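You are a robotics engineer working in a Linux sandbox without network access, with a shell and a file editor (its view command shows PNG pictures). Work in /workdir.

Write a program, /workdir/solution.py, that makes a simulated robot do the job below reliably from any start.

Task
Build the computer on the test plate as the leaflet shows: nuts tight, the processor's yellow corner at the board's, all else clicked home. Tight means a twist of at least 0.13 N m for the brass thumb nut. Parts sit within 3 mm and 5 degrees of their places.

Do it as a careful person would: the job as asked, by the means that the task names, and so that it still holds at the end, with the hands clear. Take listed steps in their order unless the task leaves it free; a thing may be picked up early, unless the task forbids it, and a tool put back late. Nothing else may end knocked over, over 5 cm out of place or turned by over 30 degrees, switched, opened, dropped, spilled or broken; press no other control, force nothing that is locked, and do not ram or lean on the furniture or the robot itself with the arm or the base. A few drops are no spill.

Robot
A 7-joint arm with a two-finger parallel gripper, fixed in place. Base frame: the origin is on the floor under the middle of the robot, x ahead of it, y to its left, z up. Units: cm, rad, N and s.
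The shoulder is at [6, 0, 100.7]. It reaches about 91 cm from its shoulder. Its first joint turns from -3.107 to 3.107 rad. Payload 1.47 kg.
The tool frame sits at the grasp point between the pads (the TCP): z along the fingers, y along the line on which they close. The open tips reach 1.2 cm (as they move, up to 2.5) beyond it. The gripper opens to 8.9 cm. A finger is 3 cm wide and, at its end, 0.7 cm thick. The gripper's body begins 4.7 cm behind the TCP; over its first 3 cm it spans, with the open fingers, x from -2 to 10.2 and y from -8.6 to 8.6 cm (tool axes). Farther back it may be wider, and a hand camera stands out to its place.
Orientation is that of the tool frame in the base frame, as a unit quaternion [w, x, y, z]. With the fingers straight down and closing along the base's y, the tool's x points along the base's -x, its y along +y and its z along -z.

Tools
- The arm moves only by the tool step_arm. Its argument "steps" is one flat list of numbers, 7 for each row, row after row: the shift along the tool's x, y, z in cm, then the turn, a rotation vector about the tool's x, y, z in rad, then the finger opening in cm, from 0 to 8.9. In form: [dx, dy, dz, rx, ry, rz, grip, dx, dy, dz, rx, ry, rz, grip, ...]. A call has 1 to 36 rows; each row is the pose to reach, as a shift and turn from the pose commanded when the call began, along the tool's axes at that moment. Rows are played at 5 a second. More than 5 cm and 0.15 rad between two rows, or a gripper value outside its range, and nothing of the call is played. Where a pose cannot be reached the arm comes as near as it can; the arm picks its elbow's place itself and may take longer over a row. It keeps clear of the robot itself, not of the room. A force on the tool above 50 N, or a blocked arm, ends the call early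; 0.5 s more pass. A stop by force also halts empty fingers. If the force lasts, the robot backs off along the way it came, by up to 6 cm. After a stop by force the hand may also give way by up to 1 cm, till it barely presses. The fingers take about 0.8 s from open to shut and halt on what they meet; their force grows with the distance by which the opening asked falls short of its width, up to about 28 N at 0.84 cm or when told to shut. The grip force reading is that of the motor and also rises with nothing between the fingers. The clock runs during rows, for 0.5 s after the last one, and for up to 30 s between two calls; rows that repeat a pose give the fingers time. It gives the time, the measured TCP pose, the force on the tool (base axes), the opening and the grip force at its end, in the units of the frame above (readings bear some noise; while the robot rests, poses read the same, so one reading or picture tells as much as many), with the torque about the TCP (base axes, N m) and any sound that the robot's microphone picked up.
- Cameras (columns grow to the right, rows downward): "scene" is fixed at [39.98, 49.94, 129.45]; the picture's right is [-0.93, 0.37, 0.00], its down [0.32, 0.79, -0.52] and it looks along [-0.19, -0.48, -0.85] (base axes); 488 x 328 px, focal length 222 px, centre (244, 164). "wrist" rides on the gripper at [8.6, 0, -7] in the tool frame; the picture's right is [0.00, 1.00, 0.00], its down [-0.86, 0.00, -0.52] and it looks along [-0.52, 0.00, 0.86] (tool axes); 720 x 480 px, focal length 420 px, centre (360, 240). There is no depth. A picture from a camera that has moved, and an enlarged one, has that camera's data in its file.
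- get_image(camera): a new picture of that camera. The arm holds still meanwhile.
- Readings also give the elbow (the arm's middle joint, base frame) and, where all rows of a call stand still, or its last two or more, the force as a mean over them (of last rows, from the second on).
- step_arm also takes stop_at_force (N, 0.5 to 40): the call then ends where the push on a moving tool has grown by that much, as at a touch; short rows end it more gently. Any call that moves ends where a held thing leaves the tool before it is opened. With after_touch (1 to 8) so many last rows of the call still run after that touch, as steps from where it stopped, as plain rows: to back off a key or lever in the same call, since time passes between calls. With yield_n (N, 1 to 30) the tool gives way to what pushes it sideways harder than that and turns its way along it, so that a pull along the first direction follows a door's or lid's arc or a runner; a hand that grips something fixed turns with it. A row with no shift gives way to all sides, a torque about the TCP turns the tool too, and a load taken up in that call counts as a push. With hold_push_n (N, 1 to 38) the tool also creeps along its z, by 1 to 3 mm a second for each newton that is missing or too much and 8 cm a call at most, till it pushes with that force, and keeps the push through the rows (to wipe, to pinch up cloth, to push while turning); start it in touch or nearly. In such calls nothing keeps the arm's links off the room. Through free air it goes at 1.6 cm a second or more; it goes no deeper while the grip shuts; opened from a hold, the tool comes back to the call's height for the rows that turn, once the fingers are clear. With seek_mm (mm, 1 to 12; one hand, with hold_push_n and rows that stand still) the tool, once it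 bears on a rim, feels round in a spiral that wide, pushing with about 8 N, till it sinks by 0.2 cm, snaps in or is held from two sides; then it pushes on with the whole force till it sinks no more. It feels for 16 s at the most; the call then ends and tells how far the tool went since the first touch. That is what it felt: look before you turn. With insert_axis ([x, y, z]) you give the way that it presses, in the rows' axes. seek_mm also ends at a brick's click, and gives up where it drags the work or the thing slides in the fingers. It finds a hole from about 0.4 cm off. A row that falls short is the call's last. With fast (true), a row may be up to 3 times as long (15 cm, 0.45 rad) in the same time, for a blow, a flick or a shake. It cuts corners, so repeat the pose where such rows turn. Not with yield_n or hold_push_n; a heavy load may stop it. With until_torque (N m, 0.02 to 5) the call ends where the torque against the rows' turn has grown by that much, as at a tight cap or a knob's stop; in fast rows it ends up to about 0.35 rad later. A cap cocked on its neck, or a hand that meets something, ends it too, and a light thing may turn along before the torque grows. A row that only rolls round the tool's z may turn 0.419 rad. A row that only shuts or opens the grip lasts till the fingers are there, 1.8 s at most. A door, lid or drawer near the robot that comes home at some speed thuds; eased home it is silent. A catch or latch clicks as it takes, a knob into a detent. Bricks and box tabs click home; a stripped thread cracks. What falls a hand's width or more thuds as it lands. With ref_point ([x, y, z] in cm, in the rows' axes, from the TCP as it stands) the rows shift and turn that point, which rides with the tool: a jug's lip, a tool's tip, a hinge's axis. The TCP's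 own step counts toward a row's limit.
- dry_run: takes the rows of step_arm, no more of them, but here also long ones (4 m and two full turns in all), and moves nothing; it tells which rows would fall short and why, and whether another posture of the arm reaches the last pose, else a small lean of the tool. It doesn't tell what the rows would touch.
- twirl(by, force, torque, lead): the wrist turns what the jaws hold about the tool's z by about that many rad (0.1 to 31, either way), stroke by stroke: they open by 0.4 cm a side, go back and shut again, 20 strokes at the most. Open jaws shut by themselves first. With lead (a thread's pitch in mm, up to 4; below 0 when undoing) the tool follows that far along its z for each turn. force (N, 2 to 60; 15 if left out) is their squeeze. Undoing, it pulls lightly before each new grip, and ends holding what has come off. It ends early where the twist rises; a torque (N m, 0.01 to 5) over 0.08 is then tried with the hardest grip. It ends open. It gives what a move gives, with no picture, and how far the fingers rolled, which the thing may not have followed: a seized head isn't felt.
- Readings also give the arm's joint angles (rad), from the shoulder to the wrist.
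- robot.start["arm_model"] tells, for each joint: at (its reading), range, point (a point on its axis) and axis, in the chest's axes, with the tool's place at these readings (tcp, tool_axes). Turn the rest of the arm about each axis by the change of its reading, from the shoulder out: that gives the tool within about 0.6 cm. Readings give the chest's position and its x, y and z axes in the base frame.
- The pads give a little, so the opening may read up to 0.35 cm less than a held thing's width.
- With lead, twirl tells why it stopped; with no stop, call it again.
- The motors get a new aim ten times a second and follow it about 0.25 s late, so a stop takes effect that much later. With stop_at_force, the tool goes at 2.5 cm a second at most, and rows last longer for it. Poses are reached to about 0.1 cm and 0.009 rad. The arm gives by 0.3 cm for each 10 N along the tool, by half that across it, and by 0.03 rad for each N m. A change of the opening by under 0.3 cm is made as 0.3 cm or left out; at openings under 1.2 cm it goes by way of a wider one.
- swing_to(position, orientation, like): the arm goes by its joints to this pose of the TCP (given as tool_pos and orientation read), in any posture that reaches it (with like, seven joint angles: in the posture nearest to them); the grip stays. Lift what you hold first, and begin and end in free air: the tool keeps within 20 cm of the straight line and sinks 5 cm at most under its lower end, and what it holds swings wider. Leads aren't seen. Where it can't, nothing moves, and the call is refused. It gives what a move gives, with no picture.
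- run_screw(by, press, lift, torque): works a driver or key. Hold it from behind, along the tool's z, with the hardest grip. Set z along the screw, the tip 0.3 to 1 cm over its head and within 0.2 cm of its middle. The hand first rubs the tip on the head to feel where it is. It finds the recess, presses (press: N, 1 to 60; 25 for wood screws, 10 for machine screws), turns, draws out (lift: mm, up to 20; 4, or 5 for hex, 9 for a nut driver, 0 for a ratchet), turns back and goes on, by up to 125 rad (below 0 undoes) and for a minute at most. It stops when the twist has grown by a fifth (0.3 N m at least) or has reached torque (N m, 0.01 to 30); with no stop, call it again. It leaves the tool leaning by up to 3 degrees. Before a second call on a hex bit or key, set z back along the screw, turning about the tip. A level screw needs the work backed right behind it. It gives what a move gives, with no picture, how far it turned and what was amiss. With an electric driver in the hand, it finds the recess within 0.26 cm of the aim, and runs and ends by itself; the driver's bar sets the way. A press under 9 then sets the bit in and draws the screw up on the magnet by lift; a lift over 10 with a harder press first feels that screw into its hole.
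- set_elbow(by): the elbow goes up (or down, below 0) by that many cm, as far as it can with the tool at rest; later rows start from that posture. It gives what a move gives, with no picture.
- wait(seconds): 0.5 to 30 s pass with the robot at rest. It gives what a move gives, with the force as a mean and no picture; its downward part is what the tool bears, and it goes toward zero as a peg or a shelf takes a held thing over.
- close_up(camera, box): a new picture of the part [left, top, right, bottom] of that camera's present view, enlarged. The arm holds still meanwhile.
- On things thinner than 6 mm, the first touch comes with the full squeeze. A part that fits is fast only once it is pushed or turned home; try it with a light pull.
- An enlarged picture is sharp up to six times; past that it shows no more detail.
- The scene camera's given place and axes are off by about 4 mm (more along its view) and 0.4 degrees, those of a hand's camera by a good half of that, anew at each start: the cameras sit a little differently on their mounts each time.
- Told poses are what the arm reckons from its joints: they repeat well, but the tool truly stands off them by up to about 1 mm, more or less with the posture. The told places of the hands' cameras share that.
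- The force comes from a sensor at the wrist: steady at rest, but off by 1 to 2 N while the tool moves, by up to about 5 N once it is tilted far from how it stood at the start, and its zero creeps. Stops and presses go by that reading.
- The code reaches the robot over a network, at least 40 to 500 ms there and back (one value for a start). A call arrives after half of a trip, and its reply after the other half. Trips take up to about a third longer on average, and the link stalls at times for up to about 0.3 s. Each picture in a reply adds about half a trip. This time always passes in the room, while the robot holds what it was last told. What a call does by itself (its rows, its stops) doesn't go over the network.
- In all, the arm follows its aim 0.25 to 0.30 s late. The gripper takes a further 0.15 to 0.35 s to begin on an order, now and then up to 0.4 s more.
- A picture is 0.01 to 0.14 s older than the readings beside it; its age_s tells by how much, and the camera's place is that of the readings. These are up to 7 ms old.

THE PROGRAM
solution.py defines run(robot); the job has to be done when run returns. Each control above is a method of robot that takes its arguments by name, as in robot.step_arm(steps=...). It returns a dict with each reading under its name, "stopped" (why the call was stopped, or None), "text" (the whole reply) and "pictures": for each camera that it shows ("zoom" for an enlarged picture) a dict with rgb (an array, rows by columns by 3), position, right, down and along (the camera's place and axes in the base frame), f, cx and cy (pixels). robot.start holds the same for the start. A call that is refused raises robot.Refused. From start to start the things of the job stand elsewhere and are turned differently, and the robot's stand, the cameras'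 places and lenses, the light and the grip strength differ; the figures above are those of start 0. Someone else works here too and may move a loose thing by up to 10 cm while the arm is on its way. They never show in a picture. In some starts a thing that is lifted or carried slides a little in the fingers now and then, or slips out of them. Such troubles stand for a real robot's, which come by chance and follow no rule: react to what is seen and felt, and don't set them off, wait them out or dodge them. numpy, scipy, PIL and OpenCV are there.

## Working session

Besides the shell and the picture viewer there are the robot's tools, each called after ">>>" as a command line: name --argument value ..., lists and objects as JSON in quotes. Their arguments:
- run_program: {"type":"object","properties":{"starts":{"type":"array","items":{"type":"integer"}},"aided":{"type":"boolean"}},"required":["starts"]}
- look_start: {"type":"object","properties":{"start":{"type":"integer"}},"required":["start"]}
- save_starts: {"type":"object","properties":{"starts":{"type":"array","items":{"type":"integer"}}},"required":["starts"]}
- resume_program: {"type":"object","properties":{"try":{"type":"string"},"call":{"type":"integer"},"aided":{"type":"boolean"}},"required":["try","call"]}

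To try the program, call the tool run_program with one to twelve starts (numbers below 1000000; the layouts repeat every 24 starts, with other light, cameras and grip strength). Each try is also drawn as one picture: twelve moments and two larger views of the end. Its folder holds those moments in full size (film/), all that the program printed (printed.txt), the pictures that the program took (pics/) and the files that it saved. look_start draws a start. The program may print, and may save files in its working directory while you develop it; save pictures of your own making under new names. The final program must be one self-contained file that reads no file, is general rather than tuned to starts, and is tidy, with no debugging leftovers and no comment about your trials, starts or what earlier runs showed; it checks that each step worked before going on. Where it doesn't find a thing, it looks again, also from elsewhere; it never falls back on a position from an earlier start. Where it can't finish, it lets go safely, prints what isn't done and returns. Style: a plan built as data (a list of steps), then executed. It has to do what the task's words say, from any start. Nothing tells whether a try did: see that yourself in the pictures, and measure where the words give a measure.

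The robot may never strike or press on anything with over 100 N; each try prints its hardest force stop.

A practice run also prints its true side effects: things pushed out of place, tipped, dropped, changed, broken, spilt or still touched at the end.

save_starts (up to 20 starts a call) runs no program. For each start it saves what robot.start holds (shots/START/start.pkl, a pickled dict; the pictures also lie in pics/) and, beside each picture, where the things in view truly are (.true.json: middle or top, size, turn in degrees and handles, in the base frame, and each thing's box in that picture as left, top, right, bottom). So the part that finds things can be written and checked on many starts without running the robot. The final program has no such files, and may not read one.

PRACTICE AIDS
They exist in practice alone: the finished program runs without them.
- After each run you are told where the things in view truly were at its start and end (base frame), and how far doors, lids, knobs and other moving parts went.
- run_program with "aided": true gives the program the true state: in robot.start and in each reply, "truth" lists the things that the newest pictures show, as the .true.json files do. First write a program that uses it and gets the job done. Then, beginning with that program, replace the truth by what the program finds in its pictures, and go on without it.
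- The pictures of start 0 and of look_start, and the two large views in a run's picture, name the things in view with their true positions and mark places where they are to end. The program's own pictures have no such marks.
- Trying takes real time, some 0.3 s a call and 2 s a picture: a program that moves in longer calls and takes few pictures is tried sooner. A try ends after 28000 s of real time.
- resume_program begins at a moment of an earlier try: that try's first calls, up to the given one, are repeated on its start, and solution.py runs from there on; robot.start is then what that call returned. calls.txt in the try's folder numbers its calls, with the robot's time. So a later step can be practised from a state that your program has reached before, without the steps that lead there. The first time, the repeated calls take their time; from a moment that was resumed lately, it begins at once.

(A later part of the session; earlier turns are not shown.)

```bash
cd /workdir/dev; cat src/30_vision*
```

```text
# ------------------------------------------------------------------ the hand

PAD = 1.45  # half the width of a finger
CAMERA = pose((8.53, 0, -7.03), np.array([[0, 1, 0], [-0.8558, 0, -0.5173], [-0.5173, 0, 0.8558]]).T)


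def tip_reach(gap):
    """How far beyond the TCP the fingertips are at this opening."""
    return np.interp(gap, [0, 1.2, 2, 3, 4, 5.5, 7, 8.9], [2.42, 2.51, 2.51, 2.47, 2.38, 2.18, 1.83, 1.19])


def finger_blocks(gap, opened=None):
    """The blocks that the fingers fill, or sweep between two openings, in the tool's frame."""
    tip, outer = tip_reach(gap), (opened or gap) / 2
    sections = [(PAD, 0.73, 0, 1.85), (PAD, 1.3, 1.85, 3.9), (1.1, 2.2, 3.9, 5.5), (1.1, 3.6, 5.5, 7.2)]
    return [((-half, side * gap / 2, tip - end), (half, side * (outer + thickness), tip - start))
            for half, thickness, start, end in sections for side in (-1, 1)]


# ------------------------------------------------------------------ vision

# How firmly a pose is known before a fit: cm along, then rad about, three axes.
LYING = (2, 2, 0.02, 0.002, 0.002, 0.3)
LEANING = (2, 2, 0.4, 0.15, 0.15, 0.3)
FREE_HEIGHT = (2, 2, 3, 0.002, 0.002, 0.3)


class View:
    """One wrist picture. All views share the error of the camera's mount."""

    def __init__(self, picture, tcp, gap, mount):
        axes = Rotation.from_matrix(np.transpose([picture["right"], picture["down"], picture["along"]])).as_matrix()
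        self.tool = pose(tcp, axes @ CAMERA[:3, :3].T)
        self.told, self.mount = self.tool @ CAMERA, mount
        self.f, self.middle = picture["f"], np.array([picture["cx"], picture["cy"]]) - 0.5
        self.rgb, self.layers = picture["rgb"], {}
        self.smooth = np.float16(cv2.GaussianBlur(self.rgb.astype(np.float32), (0, 0), 0.7))
        self.clear = np.pad(np.ones(np.subtract(self.rgb.shape[:2], 8), np.uint8), 4)
        for block in finger_blocks(gap):
            outline = cv2.convexHull(self.project(place(self.tool, corners(*block)))[0].astype(np.int32))
            cv2.fillConvexPoly(self.clear, outline, 0)
            cv2.polylines(self.clear, [outline], True, 0, 8)

    @property
    def camera(self):
        return self.told @ self.mount

    def project(self, points):
        local = place(inverse(self.camera), points)
        depth = np.maximum(local[..., 2], 0.5)
        return self.f * local[..., :2] / depth[..., None] + self.middle, depth

    def on_level(self, pixel, level):
        camera = self.camera
        ray = camera[:3, :3] @ np.r_[(pixel - self.middle) / self.f, 1]
        return camera[:3, 3] + ray * (level - camera[2, 3]) / min(ray[2], -0.05)

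    def index(self, pixels):
        """Row and column of the nearest pixels; the picture's border is never clear."""
        rounded = np.clip(np.rint(pixels), 0, np.subtract(self.clear.shape[::-1], 1)).astype(int)
        return rounded[..., 1], rounded[..., 0]

    def shows(self, thing):
        return self.clear[self.index(self.project(place(thing.pose, thing.shape.outline))[0])].any()

    def channels(self, blur=0.7):
        """The channels that cues refer to, blurred by so many pixels; much blurred ones at half the size."""
        if blur not in self.layers:
            stride = 1 + (blur > 2)
            red, green, blue = cv2.split(cv2.GaussianBlur(self.rgb.astype(np.float32), (0, 0), blur)[::stride, ::stride])
            total = red + green + blue + 30
            hues = [2 * (red - green) / total, 2 * (2 * green - red - blue) / total,
                    1.5 * (red + green - 2 * blue) / total]
            self.layers[blur] = np.float16(cv2.merge([0.45 * np.log(total), *hues, -np.hypot(hues[1], hues[2])]))
        return self.layers[blur]

    def values(self, pixels, blur):
        """The channels at these pixels, blurred by about so much, and whether the pixels are in the clear."""
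        layer = self.channels(0.7 * 2 ** max(0, round(np.log2(blur / 0.7))))
        (rows, columns), stride = self.index(pixels), round(len(self.clear) / len(layer))
        return np.float32(layer[rows // stride, columns // stride]), self.clear[rows, columns]

    def outline(self, shape, frame, others=(), limit=None):
        """The shape's outline from here: points, pixels, inward normals in the picture, cues."""
        eye = self.camera[:3, 3]
        edges = shape.edges
        sight = place(inverse(frame), eye) - edges[:, :3]
        first, second = ((edges[:, k:k + 3] * unit(sight)).sum(1) for k in (6, 9))
        keep = np.where(edges[:, 9:12].any(axis=1), (first > 0) != (second > 0), first > 0.35)
        edges, sight = edges[keep], sight[keep]
        if limit and len(edges) > limit:
            chosen = np.linspace(0, len(edges) - 1, limit).astype(int)
            edges, sight = edges[chosen], sight[chosen]
        across = unit(np.cross(edges[:, 3:6], sight))
        across *= np.sign((across * edges[:, 12:15]).sum(1, keepdims=True))
        points = place(frame, edges[:, :3] + edges[:, 20:] * (edges[:, 12:15] - across))
        pixels = self.project(points)[0]
        along = unit(self.project(points + 0.01 * edges[:, 3:6] @ frame[:3, :3].T)[0] - pixels)
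        normals = along[:, ::-1] * (1, -1)
        inner = self.project(points + 0.01 * across @ frame[:3, :3].T)[0] - pixels
        normals *= np.sign((inner * normals).sum(1, keepdims=True))
        seen = ~hidden(points, eye, shape.cores, frame)
        for other in others:
            seen[seen] = ~hidden(points[seen], eye, other.shape.hulls, other.pose)
        return points[seen], pixels[seen], normals[seen], edges[seen, 15:20]

    def match(self, thing, others, reach):
        """Looks for each outline point's edge within reach: first by its cue, then finely by colour."""
        outline = self.outline(thing.shape, thing.pose, others)
        points, pixels, normals, cues = (column[self.clear[self.index(outline[1])] > 0] for column in outline)
        if len(points) == 0:
            return points, pixels, normals, np.zeros(0)
        span = max(3, int(reach * self.f / np.median(self.project(points)[1])))
        steps = np.arange(-span - 4, span + 5)
        probes = [(pixels + aside * normals[:, ::-1] * (1, -1))[:, None] + steps[:, None] * normals[:, None]
                  for aside in (-1.5, 0, 1.5)]
        cue_slopes, colour_slopes = (np.gradient(np.mean([sampled(layer, probe) for probe in probes], axis=0), axis=1)
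                                     for layer in (self.channels(), self.smooth))
        slopes = np.einsum("nsc,nc->ns", cue_slopes, cues)
        best = 4 + (slopes * np.exp(-0.5 * (steps / span) ** 2))[:, 4:-4].argmax(axis=1)
        each = np.arange(len(best))
        found = (slopes[each, best] > 0.018) & (abs(steps[best]) < span)
        around = colour_slopes[each[:, None], best[:, None] + np.arange(-3, 4)]
        slopes = np.einsum("nsc,nc->ns", around, around[:, 2:5].sum(axis=1))
        top = 1 + slopes[:, 1:-1].argmax(axis=1)
        before, peak, after = (slopes[each, top + k] for k in (-1, 0, 1))
        share = np.clip(0.5 * (before - after) / np.minimum(before - 2 * peak + after, -1e-9), -0.5, 0.5)
        return points, pixels, normals, np.where(found, steps[best] + top - 3 + share, np.nan)

    def blobs(self, mark, level):
        """Points at this height where the picture has a patch of about the mark's colour and size."""
        scale = self.f / (self.camera[2, 3] - level)
        shrink = max(1.0, mark.width * scale / 8)
        layer = np.float32(self.channels()) @ np.float32(mark.cue)
        layer = cv2.resize(np.where(self.clear, layer, np.percentile(layer, 25)), None, fx=1 / shrink, fy=1 / shrink,
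                           interpolation=cv2.INTER_AREA)
        width = mark.width * scale / shrink
        contrast = cv2.GaussianBlur(layer, (0, 0), width / 6) - cv2.GaussianBlur(layer, (0, 0), width * 1.2)
        found = []
        for threshold in (0.4, 0.2, 0.1):
            patches = (contrast > threshold) & (layer > mark.least)
            _, _, stats, centres = cv2.connectedComponentsWithStats(patches.astype(np.uint8))
            for area, centre in zip(stats[1:, 4] * (shrink / scale) ** 2, (centres[1:] + 0.5) * shrink - 0.5):
                point = self.on_level(centre, level)
                if (0.3 < area / mark.area < 2.5 and self.clear[self.index(centre)]
                        and all(np.linalg.norm(point - other) > mark.width / 3 for other in found)):
                    found.append(point)
        return found


def sampled(layer, pixels):
    """The layer's values between its pixels."""
    pixels = np.clip(pixels, 0, np.subtract(layer.shape[1::-1], 1.001))
    (x, y), (right, down) = np.moveaxis(pixels.astype(int), -1, 0), np.moveaxis(pixels % 1, -1, 0)[..., None]
    return ((layer[y, x] * (1 - right) + layer[y, x + 1] * right) * (1 - down)
            + (layer[y + 1, x] * (1 - right) + layer[y + 1, x + 1] * right) * down)


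def hidden(points, eye, blocks, frame):
    """Which points these blocks, given by their limits in a frame, hide from the eye."""
    back = inverse(frame)
    local = place(back, points)[:, None, None]
    ray = place(back, eye) - local
    crossings = (np.array(blocks) - local) / np.where(abs(ray) < 1e-9, 1e-9, ray)
    enter, leave = crossings.min(axis=2).max(axis=2), crossings.max(axis=2).min(axis=2)
    return ((leave > np.maximum(enter, 0.002)) & (enter < 1)).any(axis=1)


def contrast(shape, frame, views, step, shifts=np.zeros((1, 3))):
    """How much contrast an outline has, from -1 to 1, with the pose moved by each of the shifts."""
    pivot = place(frame, shape.mark.centre)
    total, count, most = 0, 0, 1
    for view in views:
        _, pixels, normals, cues = view.outline(shape, frame, limit=160)
        middle, depth = view.project(pivot)
        probe = max(1.5, 0.8 * step * view.f / depth)
        moved = pixels + (view.project(pivot + shifts)[0] - middle)[:, None]
        (inner, inner_seen), (outer, outer_seen) = (view.values(moved + side * probe * normals, probe / 2.5)
                                                    for side in (1, -1))
        seen = inner_seen & outer_seen
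        total = total + (np.clip(np.einsum("snc,nc->sn", inner - outer, cues) / 0.25, -1, 1) * seen).sum(axis=1)
        count, most = count + seen.sum(axis=1), max(most, len(pixels))
    return total / np.maximum(count, 0.6 * most)


def search(shape, frame, views, step, turns, shifts):
    """Of all these turns and shifts of a pose, the one whose outline has the most contrast: (score, pose)."""
    frames = [turned(frame, turn, place(frame, shape.mark.centre)) for turn in turns]
    scores = np.array([contrast(shape, trial, views, step, shifts) for trial in frames])
    turn, shift = np.unravel_index(scores.argmax(), scores.shape)
    return scores.max(), pose(shifts[shift]) @ frames[turn]


def sweep(shape, frame, views, span, swing, step):
    """Searches by sliding a pose on its level and turning it about the vertical."""
    line = np.arange(-round(span / step), round(span / step) + 1) * step
    if shape.symmetry > 1 and abs(frame[2, 2]) > 0.9:
        swing = 0 if shape.symmetry == ROUND else min(swing, np.pi / shape.symmetry)
    yaws = swing * (2 * spaced(2 * swing * shape.radius, step) - 1)
    return search(shape, frame, views, step, np.outer(yaws, Z), np.array(list(product(line, line, [0]))))


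def tumble(shape, frame, views):
    """Searches by tipping a pose about each of its axes in turn while moving it every way."""
    halves, counts = np.ptp(shape.outline, axis=0) / 2, np.arange(-2, 3)
    levers = np.sqrt((halves ** 2).sum() - halves ** 2)
    for step, axis in product(coarse_step(shape) * np.array([1, 1, 0.7, 0.4]), np.argsort(levers)):
        turns = np.outer(counts * step / levers[axis], frame[:3, axis])
        frame = search(shape, frame, views, step, turns, step * np.array(list(product(counts, repeat=3))))[1]
    return frame


def fit(things, views, doubts, reach, others=(), axes=np.eye(3), calibrate=False):
    """Refines the things' poses, and if asked the camera's mount, on the edges in the views.

    Gives for each thing the share of its outline in sight that lies on an edge."""
    size = 6 * len(things) + 6
    frame = np.kron(np.eye(2), axes)
    prior = np.zeros((size, size))
    for k, doubt in enumerate(doubts):
        prior[6 * k:6 * k + 6, 6 * k:6 * k + 6] = frame @ np.diag(np.power(doubt, -2.0)) @ frame.T
    prior[-6:, -6:] = np.diag((np.array([0.2, 0.2, 0.4, 0.004, 0.004, 0.004]) * (calibrate or 1e-5)) ** -2.0)
    moved = np.zeros(size)
    for reach in reach * np.array([1, 0.7, 0.5, 0.3, 0.2, 0.1]):
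        rows, errors, weights, scales, shares = [], [], [], [], []
        for k, thing in enumerate(things):
            near = [other for other in {*things, *others} - {thing}
                    if np.linalg.norm(other.centre - thing.centre) < other.shape.radius + thing.shape.radius + 3]
            fitting, in_sight = 0, 0
            for view in views:
                points, pixels, normals, offsets = view.match(thing, near, reach)
                in_sight += len(points)
                good = np.isfinite(offsets)
                points, pixels, normals, offsets = points[good], pixels[good], normals[good], offsets[good]
                camera, pixel_size = view.camera, view.project(points)[1] / view.f
                fitting += (abs(offsets) < np.maximum(1.2, 0.06 / pixel_size)).sum()
                local = np.c_[normals, -(normals * (pixels - view.middle)).sum(axis=1) / view.f]
                slope = local @ camera[:3, :3].T
                row = np.zeros((len(points), size))
                row[:, 6 * k:6 * k + 6] = np.c_[slope, np.cross(points - thing.centre, slope)]
                row[:, -6:] = -np.c_[local, np.cross(place(inverse(camera), points), local)]
                noise = np.maximum(0.025, 0.6 * pixel_size)
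                rows.append(row)
                errors.append(offsets * pixel_size)
                weights.append(min(1, 20 / max(len(points), 1)) / noise ** 2)
                scales.append(np.maximum(noise * 1.3, reach / 2))
            shares.append(fitting / max(in_sight, 12))
        rows, errors, weights, scales = map(np.concatenate, (rows, errors, weights, scales))
        step = np.zeros(size)
        for _ in range(4):
            robust = weights / (1 + ((errors - rows @ step) / scales) ** 2) ** 2
            step = np.linalg.solve(rows.T @ (rows * robust[:, None]) + prior, rows.T @ (errors * robust) - prior @ moved)
        moved += step
        frames = [pose(change[:3]) @ turned(thing.pose, change[3:], thing.centre)
                  for thing, change in zip(things, step.reshape(-1, 6))]
        for thing, frame in zip(things, frames):
            thing.pose = frame
        if calibrate:
            views[0].mount[:] = views[0].mount @ pose(step[-6:-3]) @ spin(step[-3:])
    return shares


def coarse_step(shape):
    return np.clip(shape.radius / 14, 0.2, 1.0)


def refine(thing, views, doubt, others):
    """Fits a thing that is nearly in place. Gives how well it fits, up to 1."""
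    step = coarse_step(thing.shape)
    share = fit([thing], views, [doubt], max(step / 2, 0.2), others)[0]
    return (share + contrast(thing.shape, thing.pose, views, step / 2.5)[0]) / 2


def track(thing, views, span, swing, doubt=LYING, others=()):
    """Finds a thing near where it is thought to be. Gives how well it fits there."""
    step = coarse_step(thing.shape)
    frame = sweep(thing.shape, thing.pose, views, span, swing, step)[1]
    thing.pose = sweep(thing.shape, frame, views, step, 1.5 * step / thing.shape.radius, step / 2.5)[1]
    return refine(thing, views, doubt, others)


def detect(shape, up, views, level, levels, others, doubt):
    """All places where the views may show this shape with this side up, as (quality, thing).

    levels(point) are the heights of what a thing there might lie on; level is a typical one."""
    step, rest, guesses = coarse_step(shape), shape.resting(up), []
    mark = place(rest, shape.mark.centre)
    for view in views:
        for blob in view.blobs(shape.mark, level + mark[2]):
            for height in levels(blob):
                point = view.on_level(view.project(blob)[0], height + mark[2])
                guesses.append(sweep(shape, pose(point - mark) @ rest, [view], 4 * step, np.pi, step))
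    found = []
    for score, frame in best_first(guesses):
        if score < 0.2 or len(found) == 16:
            break
        if not any(np.less(apart(frame, twin.pose), (0.6, 0.4)).all() for _, twin in found):
            thing = Thing("", shape, frame)
            found.append((track(thing, [view for view in views if view.shows(thing)], 2 * step, 0.1, doubt, others), thing))
    return found


def best_first(hits):
    return sorted(hits, key=lambda hit: -hit[0])


def distinct(hits):
    """The best hit of each place."""
    kept = []
    for quality, thing in best_first(hits):
        if all(np.linalg.norm(thing.centre - other.centre) > thing.shape.mark.width for _, other in kept):
            kept.append((quality, thing))
    return kept


def is_new(thing, known):
    return all(other.shape is not thing.shape or np.linalg.norm(other.centre - thing.centre) > 1.5 for other in known)


def shows_plus(cell, views):
    """Whether the upper face of the coin cell has the plus sign."""
    flipped = cell.pose[2, 2] < 0
    face = cell.pose @ (spin(X * np.pi) if flipped else at(z=0.32))
    score = sweep(PLUS, face, views, 0.16, np.pi, 0.04)[0]
    trace('plus', np.array([score * 100]))
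    return score > 0.17
```

```bash
cd /workdir/dev; cat src/40_arm* src/50_planning*
```

```text
# ------------------------------------------------------------------ the arm

SHOULDER = np.array([6, 0, 100.7])
UPPER_ARM, FOREARM, REACH = 29.77, 35.96, 64.8
WRIST, CRANK = 24.68, 7.6             # from the TCP back along the tool's axis, and from there aside to the wrist
GIVE_ALONG, GIVE_ACROSS = 0.03, 0.015  # cm for each newton


class Trouble(Exception):
    """Something did not go as planned."""


def hand(heading, tilt=0.0):
    """The fingers down and the camera toward the heading; then the fingers tilted that way."""
    return at(yaw=heading) @ spin(-Y * tilt) @ spin(X * np.pi)


def bearing(points):
    offsets = np.asarray(points) - SHOULDER
    return np.arctan2(offsets[..., 1], offsets[..., 0])


def stretch(tools):
    """How far the arm has to stretch for these tool poses."""
    axes = tools[..., :3, 2]
    wrists = tools[..., :3, 3] - WRIST * axes - SHOULDER
    along = (wrists * axes).sum(axis=-1)
    return np.hypot(np.linalg.norm(wrists - along[..., None] * axes, axis=-1) - CRANK, along)


def to_polar(tools):
    """Radius, bearing, height, lean (two components) and roll of tool poses, seen from the shoulder."""
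    x, z, position = tools[..., :3, 0], tools[..., :3, 2], tools[..., :3, 3]
    turn = bearing(position)
    level_x = x + x[..., 2:] / (1 - z[..., 2:] + 1e-9) * (z - Z)
    lean, toward = np.arccos(np.clip(-z[..., 2], -1, 1)), np.arctan2(z[..., 1], z[..., 0]) - turn
    return np.stack([np.linalg.norm((position - SHOULDER)[..., :2], axis=-1), turn, position[..., 2],
                     lean * np.sin(toward), -lean * np.cos(toward),
                     wrap(np.arctan2(level_x[..., 1], level_x[..., 0]) - turn)], axis=-1)


def from_polar(rows):
    radius, turn, height, lean_x, lean_y, roll = np.transpose(rows)
    tools = np.tile(np.eye(4), (len(rows), 1, 1))
    turns = [np.outer(turn, Z), np.outer(lean_x, X) + np.outer(lean_y, Y), np.outer(roll, Z), X * np.pi]
    first, second, third, last = (Rotation.from_rotvec(vectors).as_matrix() for vectors in turns)
    tools[:, :3, :3] = first @ second @ third @ last
    tools[:, :3, 3] = np.c_[SHOULDER[0] + radius * np.cos(turn), radius * np.sin(turn), height]
    return tools


def posture(tools):
    """Joint angles close to those that reach tool poses with the elbow straight over the arm."""
    _, turn, _, _, lean_y, roll = np.moveaxis(to_polar(tools), -1, 0)
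    x, y, z = np.moveaxis(tools[..., :3, 3] - WRIST * tools[..., :3, 2] - SHOULDER, -1, 0)
    out, up = np.hypot(x, y) - CRANK * np.cos(lean_y), z + CRANK * np.sin(lean_y)
    bend = np.arccos(np.clip((out ** 2 + up ** 2 - UPPER_ARM ** 2 - FOREARM ** 2) / (2 * UPPER_ARM * FOREARM), -1, 1))
    shoulder = np.arctan2(out, up) - np.arctan2(FOREARM * np.sin(bend), UPPER_ARM + FOREARM * np.cos(bend)) - 0.18
    elbow, heading = bend + 0.39, np.arctan2(y, x)
    return np.stack([heading, shoulder, 0 * x, elbow, 0 * x, np.pi - shoulder - elbow + lean_y, heading - turn - roll], axis=-1)


def swing_path(ends, shares):
    """The polar poses that the tool goes through when the joints turn evenly between two of them."""
    first, last = posture(from_polar(ends))
    turn, shoulder, _, elbow, _, wrist, _ = (first + shares[:, None] * (last - first)).T
    upper, lower, lean = shoulder + 0.18, shoulder + elbow - 0.21, shoulder + elbow + wrist - np.pi
    radius = UPPER_ARM * np.sin(upper) + FOREARM * np.sin(lower) + CRANK * np.cos(lean) - WRIST * np.sin(lean)
    rise = UPPER_ARM * np.cos(upper) + FOREARM * np.cos(lower) - CRANK * np.sin(lean) - WRIST * np.cos(lean)
    return np.c_[radius, turn, SHOULDER[2] + rise, 0 * turn, lean, np.interp(shares, (0, 1), ends[:, 5])]


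def strain(tools):
    """How awkward these tool poses are for the arm; infinite where it cannot take them.

    With both the shoulder and the wrist straight it loses a freedom and does not hold still."""
    lean_x, lean_y, roll = np.moveaxis(to_polar(tools), -1, 0)[3:]
    lean, reach = np.hypot(lean_x, lean_y), stretch(tools)
    bent = np.linalg.norm(posture(tools)[..., [1, 5]], axis=-1)
    cost = (0.15 * np.maximum(reach - 61, 0) ** 2 + 0.1 * np.maximum(26 - reach, 0) ** 2
            + 0.1 * roll ** 2 + 4 * lean ** 2 + 10 * lean_x ** 2 + 20 * np.maximum(0.3 - bent, 0))
    return np.where((19 < reach) & (reach < REACH) & (lean < 1.05) & (abs(roll) < 2.8 - 0.6 * lean) & (bent > 0.16),
                    cost, np.inf)


def pulled_in(tool):
    """The tool pose, moved toward the shoulder until it is in easy reach."""
    while stretch(tool) > REACH - 0.7:
        tool = pose(0.3 * unit((SHOULDER - tool[:3, 3]) * (1, 1, 0))) @ tool
    return tool


class Arm:
    """The robot's controls, in terms of tool poses."""

    def __init__(self, robot):
        self.robot, self.snaps = robot, 0
        self.read(robot.start, np.eye(4))
        self.grip = min(self.gap, 8.9)

    def read(self, reply, aim):
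        """Takes the readings, and the pose commanded as far as they bear it out."""
        self.pose = pose(reply["tool_pos"], Rotation.from_quat(np.roll(reply["orientation"], -1)).as_matrix())
        self.gap, self.joints, self.stopped = reply["finger_gap"], reply["joint angles"], reply.get("stopped")
        self.force = np.array(reply.get("mean force", reply["ft_force"]))
        self.torque = np.array(reply["wrist_torque"])
        self.snaps += sum(line.count("snap") + line.count("click")
                          for line in reply.get("text", "").splitlines() if line.startswith("heard"))
        distance, angle = apart(aim, self.pose)
        self.aim = aim if distance < 0.15 and angle < 0.012 and not self.stopped else self.pose

    @property
    def askew(self):
        """Whether the elbow or the wrist has drifted out of the arm's upright plane."""
        return abs(self.joints[2]) > 0.6 or abs(self.joints[4]) > 1

    @property
    def polar(self):
        row = to_polar(self.aim)
        row[5] = wrap(row[5] + self.joints[6]) - self.joints[6]
        return row

    def play(self, tools, **options):
        """Goes through these tool poses, one a row, unless something stops the arm."""
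        for first in range(0, len(tools), 30):
            rows = tools[first:first + 30]
            steps = [np.r_[shift[:3, 3], turn_of(shift), self.grip] for shift in inverse(self.aim) @ rows]
            try:
                self.read(self.robot.step_arm(steps=np.ravel(steps).tolist(), **options), rows[-1])
            except self.robot.Refused as refusal:
                raise Trouble(f"a move was refused: {refusal}") from refusal
            if not self.stopped and apart(self.pose, rows[-1])[0] > 1.5:
                self.stopped = "it fell short"
            if self.stopped:
                return

    def must_arrive(self):
        if self.stopped:
            raise Trouble(f"the arm was stopped on its way: {self.stopped}")

    def follow(self, path, pace):
        """Moves along rows of polar coordinates, at so many cm a row, easing in and out."""
        tools = from_polar(path)
        lengths = [max(distance / pace, angle / min(0.13, pace / 25))
                   for distance, angle in map(apart, tools[:-1], tools[1:])]
        progress = np.cumsum([0, *lengths])
        if progress[-1] > 0.01:
            speeds = np.ones(int(progress[-1]) + 3)
            speeds[[0, -1]], speeds[[1, -2]] = 0.3, 0.7
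            marks = np.cumsum(speeds) / speeds.sum() * progress[-1]
            self.play(from_polar(np.transpose([np.interp(marks, progress, column) for column in path.T])))
            self.must_arrive()

    def swing(self, tool):
        """Goes to a pose by the joints, which brings the elbow back over the arm; tells whether it could."""
        try:
            self.read(self.robot.swing_to(
                position=tool[:3, 3].tolist(), like=posture(tool).tolist(),
                orientation=np.roll(Rotation.from_matrix(tool[:3, :3]).as_quat(), 1).tolist()), tool)
        except self.robot.Refused:
            trace('REFUSED')
            return False
        self.must_arrive()
        return True

    def line(self, goal, pace):
        """Poses on the straight way to a pose near by."""
        distance, angle = apart(self.aim, goal)
        start, turn = self.aim, turn_of(goal @ inverse(self.aim))
        return [pose(share * (goal - start)[:3, 3]) @ turned(start, share * turn, start[:3, 3])
                for share in [*spaced(max(distance / pace, angle / 0.08), 1)[1:], 1]]

    def glide(self, goal, pace=1.0):
        self.play(self.line(goal, pace))
        self.must_arrive()

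    def probe(self, shift, force, pace=0.15):
        """Moves by this shift at the most; tells whether a push of this force stopped it."""
        self.play(self.line(pose(shift) @ self.aim, pace), stop_at_force=force)
        return bool(self.stopped)

    def rest(self, rows=2, **options):
        self.play([self.aim] * rows, **options)

        if opening != self.grip:
            self.grip = opening
            self.rest()

# ------------------------------------------------------------------ planning

MAP_ORIGIN, MAP_CELLS, MAP_SCALE = np.array([-10, -100]), (2000, 1300), 10
TILTS = np.radians([0, 4, 8, 12, 16, 20, 25, 30, 35, 40, 45, 50, 55, 60, -5, -10, -20, -30, -35, -40])
POLAR_SCALE, SWING = (1, 55, 1, 20, 20, 12), 10  # cm for each polar unit; the length from which the arm swings
HANDLING = 5      # the cost of putting a part down once more to grasp it anew
SLOT_PLAY = 0.09  # how far the card may lean in its slot, where the arm would not reach it upright

# The tool's pose in the part's frame, the part's width there, the opening to come with,
# how far down the part the fingers reach, and a cost.
Grasp = namedtuple("Grasp", "frame width opened depth cost")
# A grasp, the part's poses before and after, whether that is its goal, how it leans on going in,
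# and how far it can be turned there.
Move = namedtuple("Move", "grasp source target final lean stroke")


def cells(points):
    """Columns and rows of these points in the maps of the bench."""
    return np.clip(np.rint((points[..., :2] - MAP_ORIGIN) * MAP_SCALE), 0, np.subtract(MAP_CELLS[::-1], 1)).astype(np.int32)


def read_map(layer, points):
    index = cells(np.asarray(points))
    return layer[index[..., 1], index[..., 0]]


def widened(layer, margin):
    size = 2 * round(margin * MAP_SCALE) + 1
    return cv2.dilate(layer, cv2.getStructuringElement(cv2.MORPH_ELLIPSE, (size, size)))


def skin(low, high, spacing):
    """A grid of points over the faces of a block."""
    shares = np.array(list(product(*(spaced(length, spacing) for length in np.subtract(high, low)))))
    return low + shares[(shares % 1 == 0).any(axis=1)] * np.subtract(high, low)


@lru_cache(None)
def hand_points(gap, opened):
    """Points on the fingertips, and on the rest of the hand, in the tool's frame."""
    blocks = finger_blocks(gap, opened)
    body = [((-2, -8.6, -7.7), (2, 8.6, -4.7)), ((2, -5, -10), (10.2, 5, -4.7)), ((-4.5, -4.5, -20), (4.5, 4.5, -9))]
    return (np.vstack([skin(*block, 0.3 if k < 2 else 0.7) for k, block in enumerate(blocks[:4])]),
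            np.vstack([skin(*block, 1.3 if k < 6 else 3) for k, block in enumerate(blocks[4:] + body)]))


def lowest_point(tool, gap):
    """The middle of the fingertips' lowest edge or face, from the TCP, in the base's axes."""
    side = -np.sign(tool[2, 0]) * min(1, abs(tool[2, 0]) / 0.15)
    point = tool[:3, :3] @ (PAD * side, 0, tip_reach(gap))
    return point - Z * PAD * abs(tool[2, 0]) * (1 - abs(side))


class Terrain:
    """How high things stand on the bench: those of the job, and whatever else is there."""

    def __init__(self, things, level, clutter):
        known = np.full(MAP_CELLS, level, np.float32)
        solids = [place(thing.pose, solid) for thing in things for solid in thing.shape.solids]
        for solid in sorted(solids, key=lambda points: points[:, 2].max()):
            cv2.fillConvexPoly(known, cv2.convexHull(cells(solid)), float(solid[:, 2].max()))
        self.fine, self.fat, self.clutter = widened(known, 0.1), widened(known, 0.6), level + clutter
        self.level, self.cruise = level, np.maximum(np.maximum(self.fat, level + 2), widened(self.clutter, 0.6))
        self.wide = cv2.dilate(self.cruise, np.ones((4 * MAP_SCALE, 4 * MAP_SCALE), np.uint8))

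    @staticmethod
    def clearance(layer, tools, points):
        moved = points @ tools[:, :3, :3].transpose(0, 2, 1) + tools[:, None, :3, 3]
        return (moved[..., 2] - read_map(layer, moved)).min(axis=1)

    def cost(self, tools, gap, opened):
        """How awkward and how cramped these poses are, as ends of a move straight down."""
        cost = np.maximum(strain(tools), strain(pose(2 * Z) @ tools))
        usable = np.isfinite(cost)
        tips, body = hand_points(gap, opened)
        tools = tools[usable]
        tight, roomy, body_room = (self.clearance(layer, tools, points) for layer, points in
                                   [(self.fine, tips), (self.fat, tips), (self.fat, body)])
        unknown = np.minimum(self.clearance(self.clutter, tools, tips), self.clearance(self.clutter, tools, body) - 1.5)
        cost[usable] += np.where((tight < -0.03) | (body_room < 0.2), np.inf,
                                 20 * np.clip(0.1 - roomy, 0, 0.1) + 2 * np.maximum(1.5 - body_room, 0) ** 2
                                 + 5 * np.maximum(-0.03 - unknown, 0))
        return cost

    def best(self, tools, gap, preference=0):
        """The least costly of these tool poses."""
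        cost = self.cost(np.array(tools), gap, gap) + preference
        if not np.isfinite(cost.min()):
            raise Trouble("there is no way to bring the hand there")
        return tools[cost.argmin()]

    def route(self, start, goal, points, least, swung, laden):
        """A way between two polar poses for these points of the hand: up and in, across, out and down.

        A laden hand would rather go round tall things than over them."""
        options = []
        for height, radius, upright in product((0, 7, 8.5, 10, 12, 15, 19, 24, 30), (np.inf, 66, 58, 50, 46, 42, 36), (1, 0.4, 0)):
            def leaving(end):
                top = max(end[2], self.level + max(height, least))
                return [end, np.r_[end[:2], end[2] + upright * (top - end[2]), end[3:]],
                        np.r_[min(end[0], radius), end[1], top, 0 if swung else end[3], end[4:]]]

            stations = np.array(leaving(start) + leaving(goal)[::-1])
            options.append((stations, np.linalg.norm(np.diff(stations, axis=0) * POLAR_SCALE, axis=1)))
        best = (np.inf, None)
        for stations, lengths in sorted(options, key=lambda option: option[1].sum()):
            if lengths.sum() >= best[0]:
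                break
            legs = [a + spaced(length + 0.01, 1.5)[:, None] * (b - a) for a, b, length in zip(stations, stations[1:], lengths)]
            across = swing_path(stations[2:4], spaced(lengths[2] + 0.01, 1.5)) if swung else legs[2]
            way, cost = [np.vstack(legs[:2]), across, np.vstack(legs[3:])], lengths.sum()
            for rows, layer in zip(way, (self.cruise, self.wide if swung else self.cruise, self.cruise)):
                tools = from_polar(rows)
                cost += (3 * (np.maximum(2.5 - self.clearance(layer, tools, points), 0) ** 2).sum()
                         + 100 * np.maximum(stretch(tools) - REACH + 0.2, 0).sum() + 20 * np.isinf(strain(tools)).sum()
                         + 8 * laden * (read_map(self.wide, tools[:, :3, 3]) > self.level + 3.6).sum())
            best = min(best, (cost, way), key=lambda option: option[0])
        return best[1]


@lru_cache(None)
def grasps_of(shape):
    """Every way to pinch one of the shape's holds from above, with the fingers tilted or not."""
    pad = np.array([(x, 0, -z) for x in np.linspace(-PAD, PAD, 30) for z in np.linspace(0, 2, 21)])
    cores, grasps = np.array(shape.cores), []
    approaches = [(hold, up) for hold in shape.holds for up in hold.sides]
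    for (hold, up), side, tilt, lift in product(approaches, (1, -1), TILTS, (0, 0.15, 0.4)):
        closing, block = side * np.eye(3)[hold.axis], corners(hold.low, hold.high)
        top, width = (block @ up).max(), np.ptp(block @ closing)
        depth = min(np.ptp(block @ up), 2) - lift
        if closing @ up or depth < 0.25 or (lift > 0.2 and depth < 0.7):
            continue
        forward = np.cross(up, closing)
        frame = pose(axes=np.array([forward, closing, -up]).T) @ spin(Y * tilt)
        points = place(frame, pad + Z * tip_reach(width))
        lowest = (points @ up).min()
        contact = points[points @ up <= lowest + depth].mean(axis=0)
        for shift in hold.shifts:
            offset = block.mean(axis=0) + shift * forward - contact
            grasp = pose(offset + up * (top - depth - lowest - offset @ up)) @ frame
            opened = max(width + 1, 1.8)
            fingers = place(grasp, hand_points(width + 0.05, opened)[0])[:, None, None]
            if not (np.sign(fingers - cores).sum(axis=2) == 0).all(axis=-1).any():
                cost = hold.cost + 3 * lift / depth + 0.3 * abs(shift) + (depth < 0.5) * min(15 * abs(tilt), 1)
                grasps.append(Grasp(grasp, width, opened, depth, cost))
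    return grasps


def grasp_costs(shape, frames, terrain):
    """The cost of each of the shape's grasps (columns) with the part at each of these poses (rows)."""
    return np.transpose([terrain.cost(np.array(frames) @ grasp.frame, grasp.width, grasp.opened) + grasp.cost / 2
                         for grasp in grasps_of(shape)])


def strokes(table):
    """From the costs of grasps all round a nut: the cost and the angle of the best clockwise stroke from each."""
    worst = np.maximum.accumulate([np.roll(table, steps, axis=0) for steps in range(ROUND - 3)])
    costs = worst[1:] + 24 / np.arange(1, len(worst))[:, None, None]
    return costs.min(axis=0), (costs.argmin(axis=0) + 1) * 2 * np.pi / ROUND


def plan_move(part, goal, stops, terrain, failed):
    """The first move of the cheapest way to bring a part to its goal, by way of stops if need be.

    Stops come as (pose, cost). Tool poses like those from which moves have failed are shunned."""
    frames = np.array([part.shape.variants(frame) for frame, _ in [(part.pose, 0), (goal, 0), *stops]])
    eased = np.concatenate([frames[:1], pose(0.15 * Z) @ frames[1:]])
    leans = np.array([spin(Y * angle) for angle in ((0, SLOT_PLAY, -SLOT_PLAY) if part.shape is CARD else (0,))])
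    lean = leans[(grasp_costs(part.shape, eased[1, 0] @ leans, terrain).min(axis=1) + 100 * abs(leans[:, 0, 2])).argmin()]
    eased[1] = eased[1] @ lean
    table = grasp_costs(part.shape, eased.reshape(-1, 4, 4), terrain).reshape(*frames.shape[:2], -1)
    grasps = np.array([grasp.frame for grasp in grasps_of(part.shape)])
    table[1] += 14 * (1 - grasps[:, 2, 2] ** 2)
    table[2:] += np.reshape([cost for _, cost in stops], (-1, 1, 1))
    for tool in failed:
        misses = inverse(tool) @ frames[0, :, None] @ grasps
        table[0] += 4 * ((np.trace(misses, axis1=2, axis2=3) > 3.9) & (np.linalg.norm(misses[..., :3, 3], axis=2) < 1.5))
    angles = np.zeros(table.shape)
    if part.shape is NUT:
        table[1], angles[1] = strokes(np.where(grasps[:, 2, 2] < -np.cos(0.6), table[1], np.inf))
    costs = table.min(axis=1)
    moves = (costs[:, None] + costs).min(axis=2) + HANDLING
    ahead = np.where(np.arange(len(frames)) == 1, 0, np.inf)
    for _ in range(3):
        ahead = np.minimum(ahead, (moves + ahead).min(axis=1))
    there = 1 + (moves[0] + ahead)[1:].argmin()
    if not np.isfinite(moves[0, there] + ahead[there]):
        raise Trouble(f"there is no way to bring the {part.name} to its place")
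    choice = (costs[0] + costs[there]).argmin()
    trace('plan', part.name, 'to', there - 1, 'cost', costs[0, choice], costs[there, choice], 'ahead', ahead[there], 'direct', moves[0, 1] - HANDLING)
    source, target = table[[0, there], :, choice].argmin(axis=1)
    return Move(grasps_of(part.shape)[choice], frames[0, source], frames[there, target], there == 1, lean,
                angles[there, target, choice])
```

```bash
cd /workdir/dev; cat src/60_bench*
```

```text
# ------------------------------------------------------------------ the bench

# Camera stations for a look over the whole bench: bearing in degrees, height, tilt of the hand.
SURVEY = ([(turn, 129, 0.71) for turn in (58, 34, 10, -14, -38)] + [(turn, 117, 0.35) for turn in (-30, -7, 16, 39)])
LOOSE_PARTS = {**{f"{which} nut": NUT for which in ("first", "second", "third", "fourth")},
               "heat sink": SINK, "fan": FAN, "power module": MODULE}
KNOWN = (0.15, 0.15, 0.05, 0.002, 0.002, 0.01)  # doubt about a thing that has been seen from close by
SEEN, SURE = 0.42, 0.6  # the quality of fit at which a thing counts as seen, and as surely seen


class Bench:
    """What is known of the things on the bench, and the moves and looks that rest on it."""

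    def __init__(self, arm):
        self.arm, self.things, self.mount = arm, {}, np.eye(4)
        self.fallen = {}  # for each thing that has been lost track of, poses in which it may be
        self.shifts = cycle([(0, 0, 0), (11, 0, -0.15), (-11, 0, -0.08)])
        self.level = 74.0  # a bench's usual height, until it has been touched
        self.clutter = np.zeros(MAP_CELLS, np.float32)  # the height of what is not part of the job
        self.ground = np.ones(MAP_CELLS, bool)          # where a small part could lie

    def terrain(self, left_out=None):
        standing = [thing for thing in self.others(left_out) if thing.host is not self.arm]
        return Terrain(standing, self.level, self.clutter)

    def held(self):
        return [thing for thing in self.things.values() if thing.host is self.arm]

    def travel(self, tool, grip=None):
        """Moves the hand, with what it holds, through free air."""
        arm = self.arm
        tips, body = hand_points(round(arm.gap, 1), round(max(arm.gap, grip or 0), 1))
        load = [place(thing.offset, skin(solid.min(axis=0), solid.max(axis=0), 1.5))
                for thing in self.held() for solid in thing.shape.solids[:4]]
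        start, goal, askew, pace = arm.polar, to_polar(tool), arm.askew, 2 if load else 3.5
        swung = askew or np.linalg.norm(((goal - start) * POLAR_SCALE)[[0, 1, 5]]) > SWING
        points = np.vstack([tips[::7], body[::2], *load])
        up, across, down = self.terrain().route(start, goal, points, 19 * askew, swung)
        arm.grip = arm.grip if grip is None else grip
        if swung:
            arm.follow(up, pace)
            swung = (askew or not arm.askew) and arm.swing(from_polar(across)[-1])
            arm.follow(down if swung else np.vstack([across, down]), pace)
        else:
            arm.follow(np.vstack([up, across, down]), pace)
        arm.rest(1)
        if np.linalg.norm(arm.pose[:3, 3] - tool[:3, 3]) > 1:
            raise Trouble("the arm did not get to where it was sent")

    def view(self):
        arm = self.arm
        return View(arm.robot.get_image(camera="wrist")["pictures"]["wrist"], arm.pose[:3, 3], arm.gap, self.mount)

    def look_at(self, point, distance=22, roll=0.0, slant=0.0):
        """Takes a picture of a point from above or at a slant, where the shut fingers do not hide it."""
        tools, preference = [], []
        for tilt, extra in product((0, 0.15, 0.35, 0.55, 0.75, 0.9), np.arange(-6, 7) * 0.4):
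            frame = hand(bearing(point) + roll + extra, tilt)
            tools.append(pose(point - place(frame @ CAMERA, distance * unit(Z - 0.15 * Y))) @ frame)
            preference.append(3 * extra ** 2 + 25 * (tilt + slant - 0.55) ** 2)
        self.travel(self.terrain().best(tools, 0, preference), grip=0)
        return self.view()

    def look_round(self, point, distance):
        return [self.look_at(point, distance, roll, slant) for roll, slant in ((-1.05, 0.5), (0, -0.35), (1.05, 0.5))]

    def survey(self):
        """Pictures of the whole bench; each time from slightly different places."""
        views, shift = [], next(self.shifts)
        for turn, height, tilt in np.add(SURVEY, shift):
            frame = hand(np.radians(turn), tilt)
            station = SHOULDER * (1, 1, 0) + place(at(yaw=np.radians(turn)), (42, 0, height))
            self.travel(pose(station - place(frame, CAMERA[:3, 3])) @ frame, grip=0)
            views.append(self.view())
        return views

    def come_over(self, point, height, frames=None):
        """Brings the tips of the shut fingers to this height over a point."""
        frames = frames or [hand(heading, tilt) for heading in np.arange(16) * np.pi / 8 for tilt in TILTS[:11]]
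        tools = [pose(point + 0.3 * Z - lowest_point(frame, 0)) @ frame for frame in frames]
        tool = pose((height - 0.3) * Z) @ (self.terrain().best(tools, 0) if len(tools) > 1 else tools[0])
        self.travel(pulled_in(pose(1.5 * Z) @ tool), grip=0)
        self.arm.glide(tool)

    def feel(self, point, doubt, frames=None):
        """Touches a point from above; gives by how much it lies higher than was thought."""
        self.come_over(point, doubt, frames)
        if not self.arm.probe(-2 * doubt * Z, 2.5, pace=0.12):
            raise Trouble("the fingers touched nothing")
        self.arm.rest()
        error = self.arm.pose[2, 3] + lowest_point(self.arm.pose, 0)[2] - point[2]
        self.arm.glide(pose(Z) @ self.arm.aim)
        trace('feel', error)
        return error

    def explore(self):
        """Finds everything, the bench's height, and how the camera truly sits on the hand."""
        views = self.survey()
        for name, shape in (("parts holder", STOCKED_HOLDER), ("test plate", PLATE), ("motherboard", BOARD)):
            views += self.pick_out({name: shape}, views)
        holder, plate, board = self.things.values()
        for name, (shape, pocket) in POCKETS.items():
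            self.things[name] = Thing(name, shape, holder.pose @ pocket, holder)
        self.map_clutter(views)
        rise = self.feel(place(plate.pose, PLATE.feel), 2) + plate.pose[2, 3] - self.level
        self.level += rise
        for thing, height in ((holder, HOLDER_TOP), (plate, 0), (board, REST_LEVEL)):
            thing.pose = pose(Z * (self.level + height - thing.pose[2, 3])) @ thing.pose
        near = [self.look_at(place(holder.pose, (5, -3, 0)), distance, roll)
                for distance, roll in ((24, -2.4), (30, -1.4), (20, 0), (30, 1.4), (24, 2.4))]
        for reach in (0.6, 0.3):
            fit([holder], near, [LYING], reach, calibrate=True)
        trace('mount', self.mount[:3, 3], turn_of(self.mount) * 1000, 'level', self.level)
        fit([plate, board], views, [LYING, LYING], 0.5)
        holder.shape = HOLDER
        self.pick_out(LOOSE_PARTS, views + near)
        self.map_clutter(views)
        show('survey', views[1], list(self.things.values()))
        show('near', views[6], [])

    def map_clutter(self, views):
        """Whatever hides the bench's own colour, and is no thing of the job, stands in the way."""
        plate, size = self.things["test plate"], MAP_CELLS[::-1]
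        around = place(plate.pose, [(x, y, 0) for x in range(-13, 14) for y in (-12, 12)])
        samples = [view.values(view.project(around)[0], 1.4) for view in views]
        colour = np.median(np.vstack([values[clear > 0] for values, clear in samples]), axis=0)
        square = np.array([(x, y, self.level) for x in (30, 70) for y in (-20, 20)])
        bare, shown, pale, open_to_view = np.zeros((4, *MAP_CELLS), bool)
        for view in views:
            free, layer = np.ones_like(view.clear), np.float32(view.channels(1.4))
            for thing in self.things.values():
                for solid in thing.shape.solids:
                    outline = cv2.convexHull(view.project(place(thing.pose, solid))[0].astype(np.int32))
                    cv2.fillConvexPoly(free, outline, 0)
            free = view.clear * cv2.erode(free, np.ones((9, 9), np.uint8))
            alike = np.linalg.norm((layer - colour)[..., 1:4], axis=2) < 0.45 * np.linalg.norm(colour[1:4])
            warp = cv2.getPerspectiveTransform(np.float32(view.project(square)[0]), np.float32(cells(square)))
            for total, mask in ((bare, free * alike), (shown, view.clear), (open_to_view, free),
                                (pale, free * (layer[..., 0] > colour[0] + 0.08))):
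                total |= cv2.warpPerspective(mask, warp, size, flags=cv2.INTER_NEAREST) > 0
        other = cv2.morphologyEx(np.uint8(open_to_view & ~bare), cv2.MORPH_OPEN, np.ones((8, 8), np.uint8))
        large = cv2.morphologyEx(other | ~shown, cv2.MORPH_OPEN, np.ones((75, 75), np.uint8))
        tall = large & (cv2.blur(np.float32(pale | ~shown), (80, 80)) > 0.4)
        cv2.circle(tall, cells(SHOULDER).tolist(), 62 * MAP_SCALE, 0, -1)
        self.ground = large == 0
        inward = cv2.distanceTransform(widened(tall, 1.5), cv2.DIST_L2, 3) / MAP_SCALE
        self.clutter = np.maximum(np.float32(3.5) * other, 4 * inward)
        board = self.things["motherboard"]
        cv2.fillConvexPoly(self.clutter, cv2.convexHull(cells(place(board.pose, corners((-6, -6, 0), (6, 6, 0))))), 2.5)

    def supports(self, point):
        """The heights of what a small part might lie on at this point."""
        heights = [self.level] if read_map(self.ground, point + corners((-3, -3, 0), (3, 3, 0))).any() else []
        for name in ("parts holder", "test plate", "motherboard"):
            slab = self.things[name].shape.solids[0]
            inside = (slab.max(axis=0) - abs(place(inverse(self.things[name].pose), point)))[:2].min()
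            if inside > -2:
                heights = (heights if inside < 3 else []) + [place(self.things[name].pose, slab)[:, 2].max()]
        return heights

    def pick_out(self, wanted, views):
        """Finds the wanted things in the views, or in further ones, which it gives."""
        further = []
        for shape in dict.fromkeys(wanted.values()):
            names = [name for name in wanted if wanted[name] is shape]
            for attempt in range(3):
                hits = self.candidates(shape, shape.rests if attempt else shape.rests[:1], views + further)
                for quality, thing in distinct(hits)[:len(names) + 2]:
                    if names and quality < SURE:
                        further.append(self.look_at(thing.centre, 22 + shape.radius, 0.5 * attempt))
                        quality = self.refit(thing, further[-1:], 1)
                    trace('candidate', names[:1], quality, thing.pose)
                    if names and quality > (SEEN + SURE) / 2:
                        thing.name = names.pop(0)
                        self.things[thing.name] = thing
                if not names:
                    break
                further += self.survey()
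            else:
                raise Trouble(f"the {names[0]} was not found")
        return further

    def others(self, thing=None):
        return [other for other in self.things.values() if other is not thing and other.name not in self.fallen]

    def candidates(self, shape, rests, views, supports=None):
        """Where the views may show this shape, apart from the things already known."""
        known = self.others()
        height = {PLATE: 0, STOCKED_HOLDER: 0, BOARD: REST_LEVEL - 0.16}.get(shape)
        levels = (supports or self.supports) if height is None else lambda _: [self.level + height]
        return [(quality, thing) for up in rests
                for quality, thing in detect(shape, up, views, self.level + (height or 0), levels, known, self.doubt(shape))
                if quality > SEEN - 0.2 and is_new(thing, known)]

    def hypotheses(self, shape, views, hints, middle, reach):
        """Poses around a point that a lost thing may have: near the hints, or lying any way up on anything."""
        terrain = self.terrain()

        def supports(point):
            heights = self.supports(point)
            top = max(read_map(terrain.fine, point), read_map(terrain.clutter, point))
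            if top < self.level + 3.2 and all(abs(top - height) > 0.3 for height in heights):
                heights.append(top)
            return heights if np.linalg.norm((point - middle)[:2]) < reach else []

        hinted = [Thing("", shape, frame) for frame in hints]
        hits = [(track(thing, views, 1.2, 0.3, LYING, self.others()) + 0.02, thing) for thing in hinted]
        return self.possible(hits + self.candidates(shape, shape.rests, views, supports))

    def possible(self, hits):
        """The hits, best first, that are neither sunk into something nor things already known."""
        heights, known = self.terrain().fine, self.others()
        return [(quality, thing) for quality, thing in best_first(hits)
                if place(thing.pose, thing.shape.outline)[:, 2].min() > self.level - 0.35
                and thing.centre[2] > read_map(heights, thing.centre) - 1 and is_new(thing, known)]

    def scrutinise(self, shape, views, hints, middle):
        """The pose, level or leaning, that fits close views of a lost thing best: (quality, thing)."""
        hits = self.hypotheses(shape, views, hints, middle, shape.radius + 1)[:5]
        for _, level in hits[:]:
            raised, leaning = Thing("", shape, level.pose), Thing("", shape, tumble(shape, level.pose, views))
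            hits += [(refine(raised, views, FREE_HEIGHT, self.others()) - 0.02, raised),
                     (refine(leaning, views, LEANING, self.others()) - 0.06, leaning)]
        trace('scrutinised', [(round(float(q), 2), brief(t.pose)) for q, t in self.possible(hits)[:3]])
        return self.possible(hits)[:1]

    def search_for(self, thing):
        """Finds a thing that has fallen or been moved: around where it was, then all over the bench."""
        shape, hints, found = thing.shape, self.fallen[thing.name], []
        middle = np.r_[thing.centre[:2], read_map(self.terrain().fine, thing.centre) + 0.5]
        for distance in (24, 42, None, None):
            views = self.look_round(middle, distance + shape.radius) if distance else self.survey()
            for _, guess in distinct(self.hypotheses(shape, views, hints, middle, distance or np.inf))[:2]:
                views = self.look_round(guess.centre, 18 + shape.radius)
                for quality, best in self.scrutinise(shape, views, [guess.pose], guess.centre):
                    stayed = any(apart(best.pose, frame)[0] < 0.8 for frame in hints)
                    if shape is CELL and not stayed and shows_plus(best, views) != (best.pose[2, 2] > 0):
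                        best.pose = turned(best.pose, best.pose[:3, 0] * np.pi, best.centre)
                    found = best_first(found + [(quality + 0.1 * stayed, best)])
                    show('found', views[1], [best], self.others())
                if found and found[0][0] > SURE:
                    return found[0][1].pose
        if not found or found[0][0] < (SEEN + SURE) / 2:
            raise Trouble(f"the {thing.name} was not found")
        return found[0][1].pose

    @staticmethod
    def doubt(shape):
        return LEANING if shape is MODULE else LYING

    def refit(self, thing, views, span, doubt=None):
        swing = np.pi if thing.shape is PROCESSOR else span / max(thing.shape.radius, 4)
        quality = track(thing, views, span, swing, doubt or self.doubt(thing.shape), self.others(thing))
        trace('refit', thing.name, quality)
        show('refit', views[-1], [thing], self.others(thing))
        return quality

    def confirm(self, thing, view):
        """Refines a thing's pose if the view shows it about where it was thought to be."""
        before = thing.pose
        share = fit([thing], [view], [KNOWN], 0.3, self.others(thing))[0]
        trace('confirm', thing.name, share, (thing.pose - before)[:3, 3])
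        show('confirm', view, [thing], self.others(thing))
        if share >= 0.5 or self.refit(thing, [view], 1, LYING) > SURE:
            return True
        thing.pose = before
        return False

    def find(self, thing):
        """Looks at a thing where it was last seen, and searches for it if it is not there."""
        if thing.name not in self.fallen:
            before, middle = thing.pose, place(thing.pose, thing.shape.outline.mean(axis=0))
            distance = 18 + thing.shape.radius
            views = self.look_round(middle, distance + 2) if thing.shape is MODULE else [self.look_at(middle, distance)]
            if self.refit(thing, views, 1.2) > SURE:
                return
            thing.pose, self.fallen[thing.name] = before, [before]
        trace('LOST', thing.name)
        thing.pose = self.search_for(thing)
        del self.fallen[thing.name]
        show('FOUND', self.view(), [thing], self.others(thing))

    def free_spots(self, near):
        """Two places in easy reach with bare bench around them."""
        terrain = self.terrain()
        free = self.ground & (self.clutter == 0) & (terrain.fat < self.level + 0.05)
        room = cv2.distanceTransform(np.uint8(free), cv2.DIST_L2, 3) / MAP_SCALE
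        points = np.array([(x, y, self.level) for x in range(20, 80, 2) for y in range(-60, 60, 2)])
        merit = (np.minimum(read_map(room, points), 7) - 0.12 * abs(np.linalg.norm(points[:, :2], axis=1) - 52)
                 - 0.03 * np.linalg.norm(points - near, axis=1) - 100 * (read_map(room, points) < 3.6))
        first = points[merit.argmax()]
        merit[np.linalg.norm(points - first, axis=1) < 10] -= 100
        return [spot for spot in (first, points[merit.argmax()]) if read_map(room, spot) >= 3.6]
```

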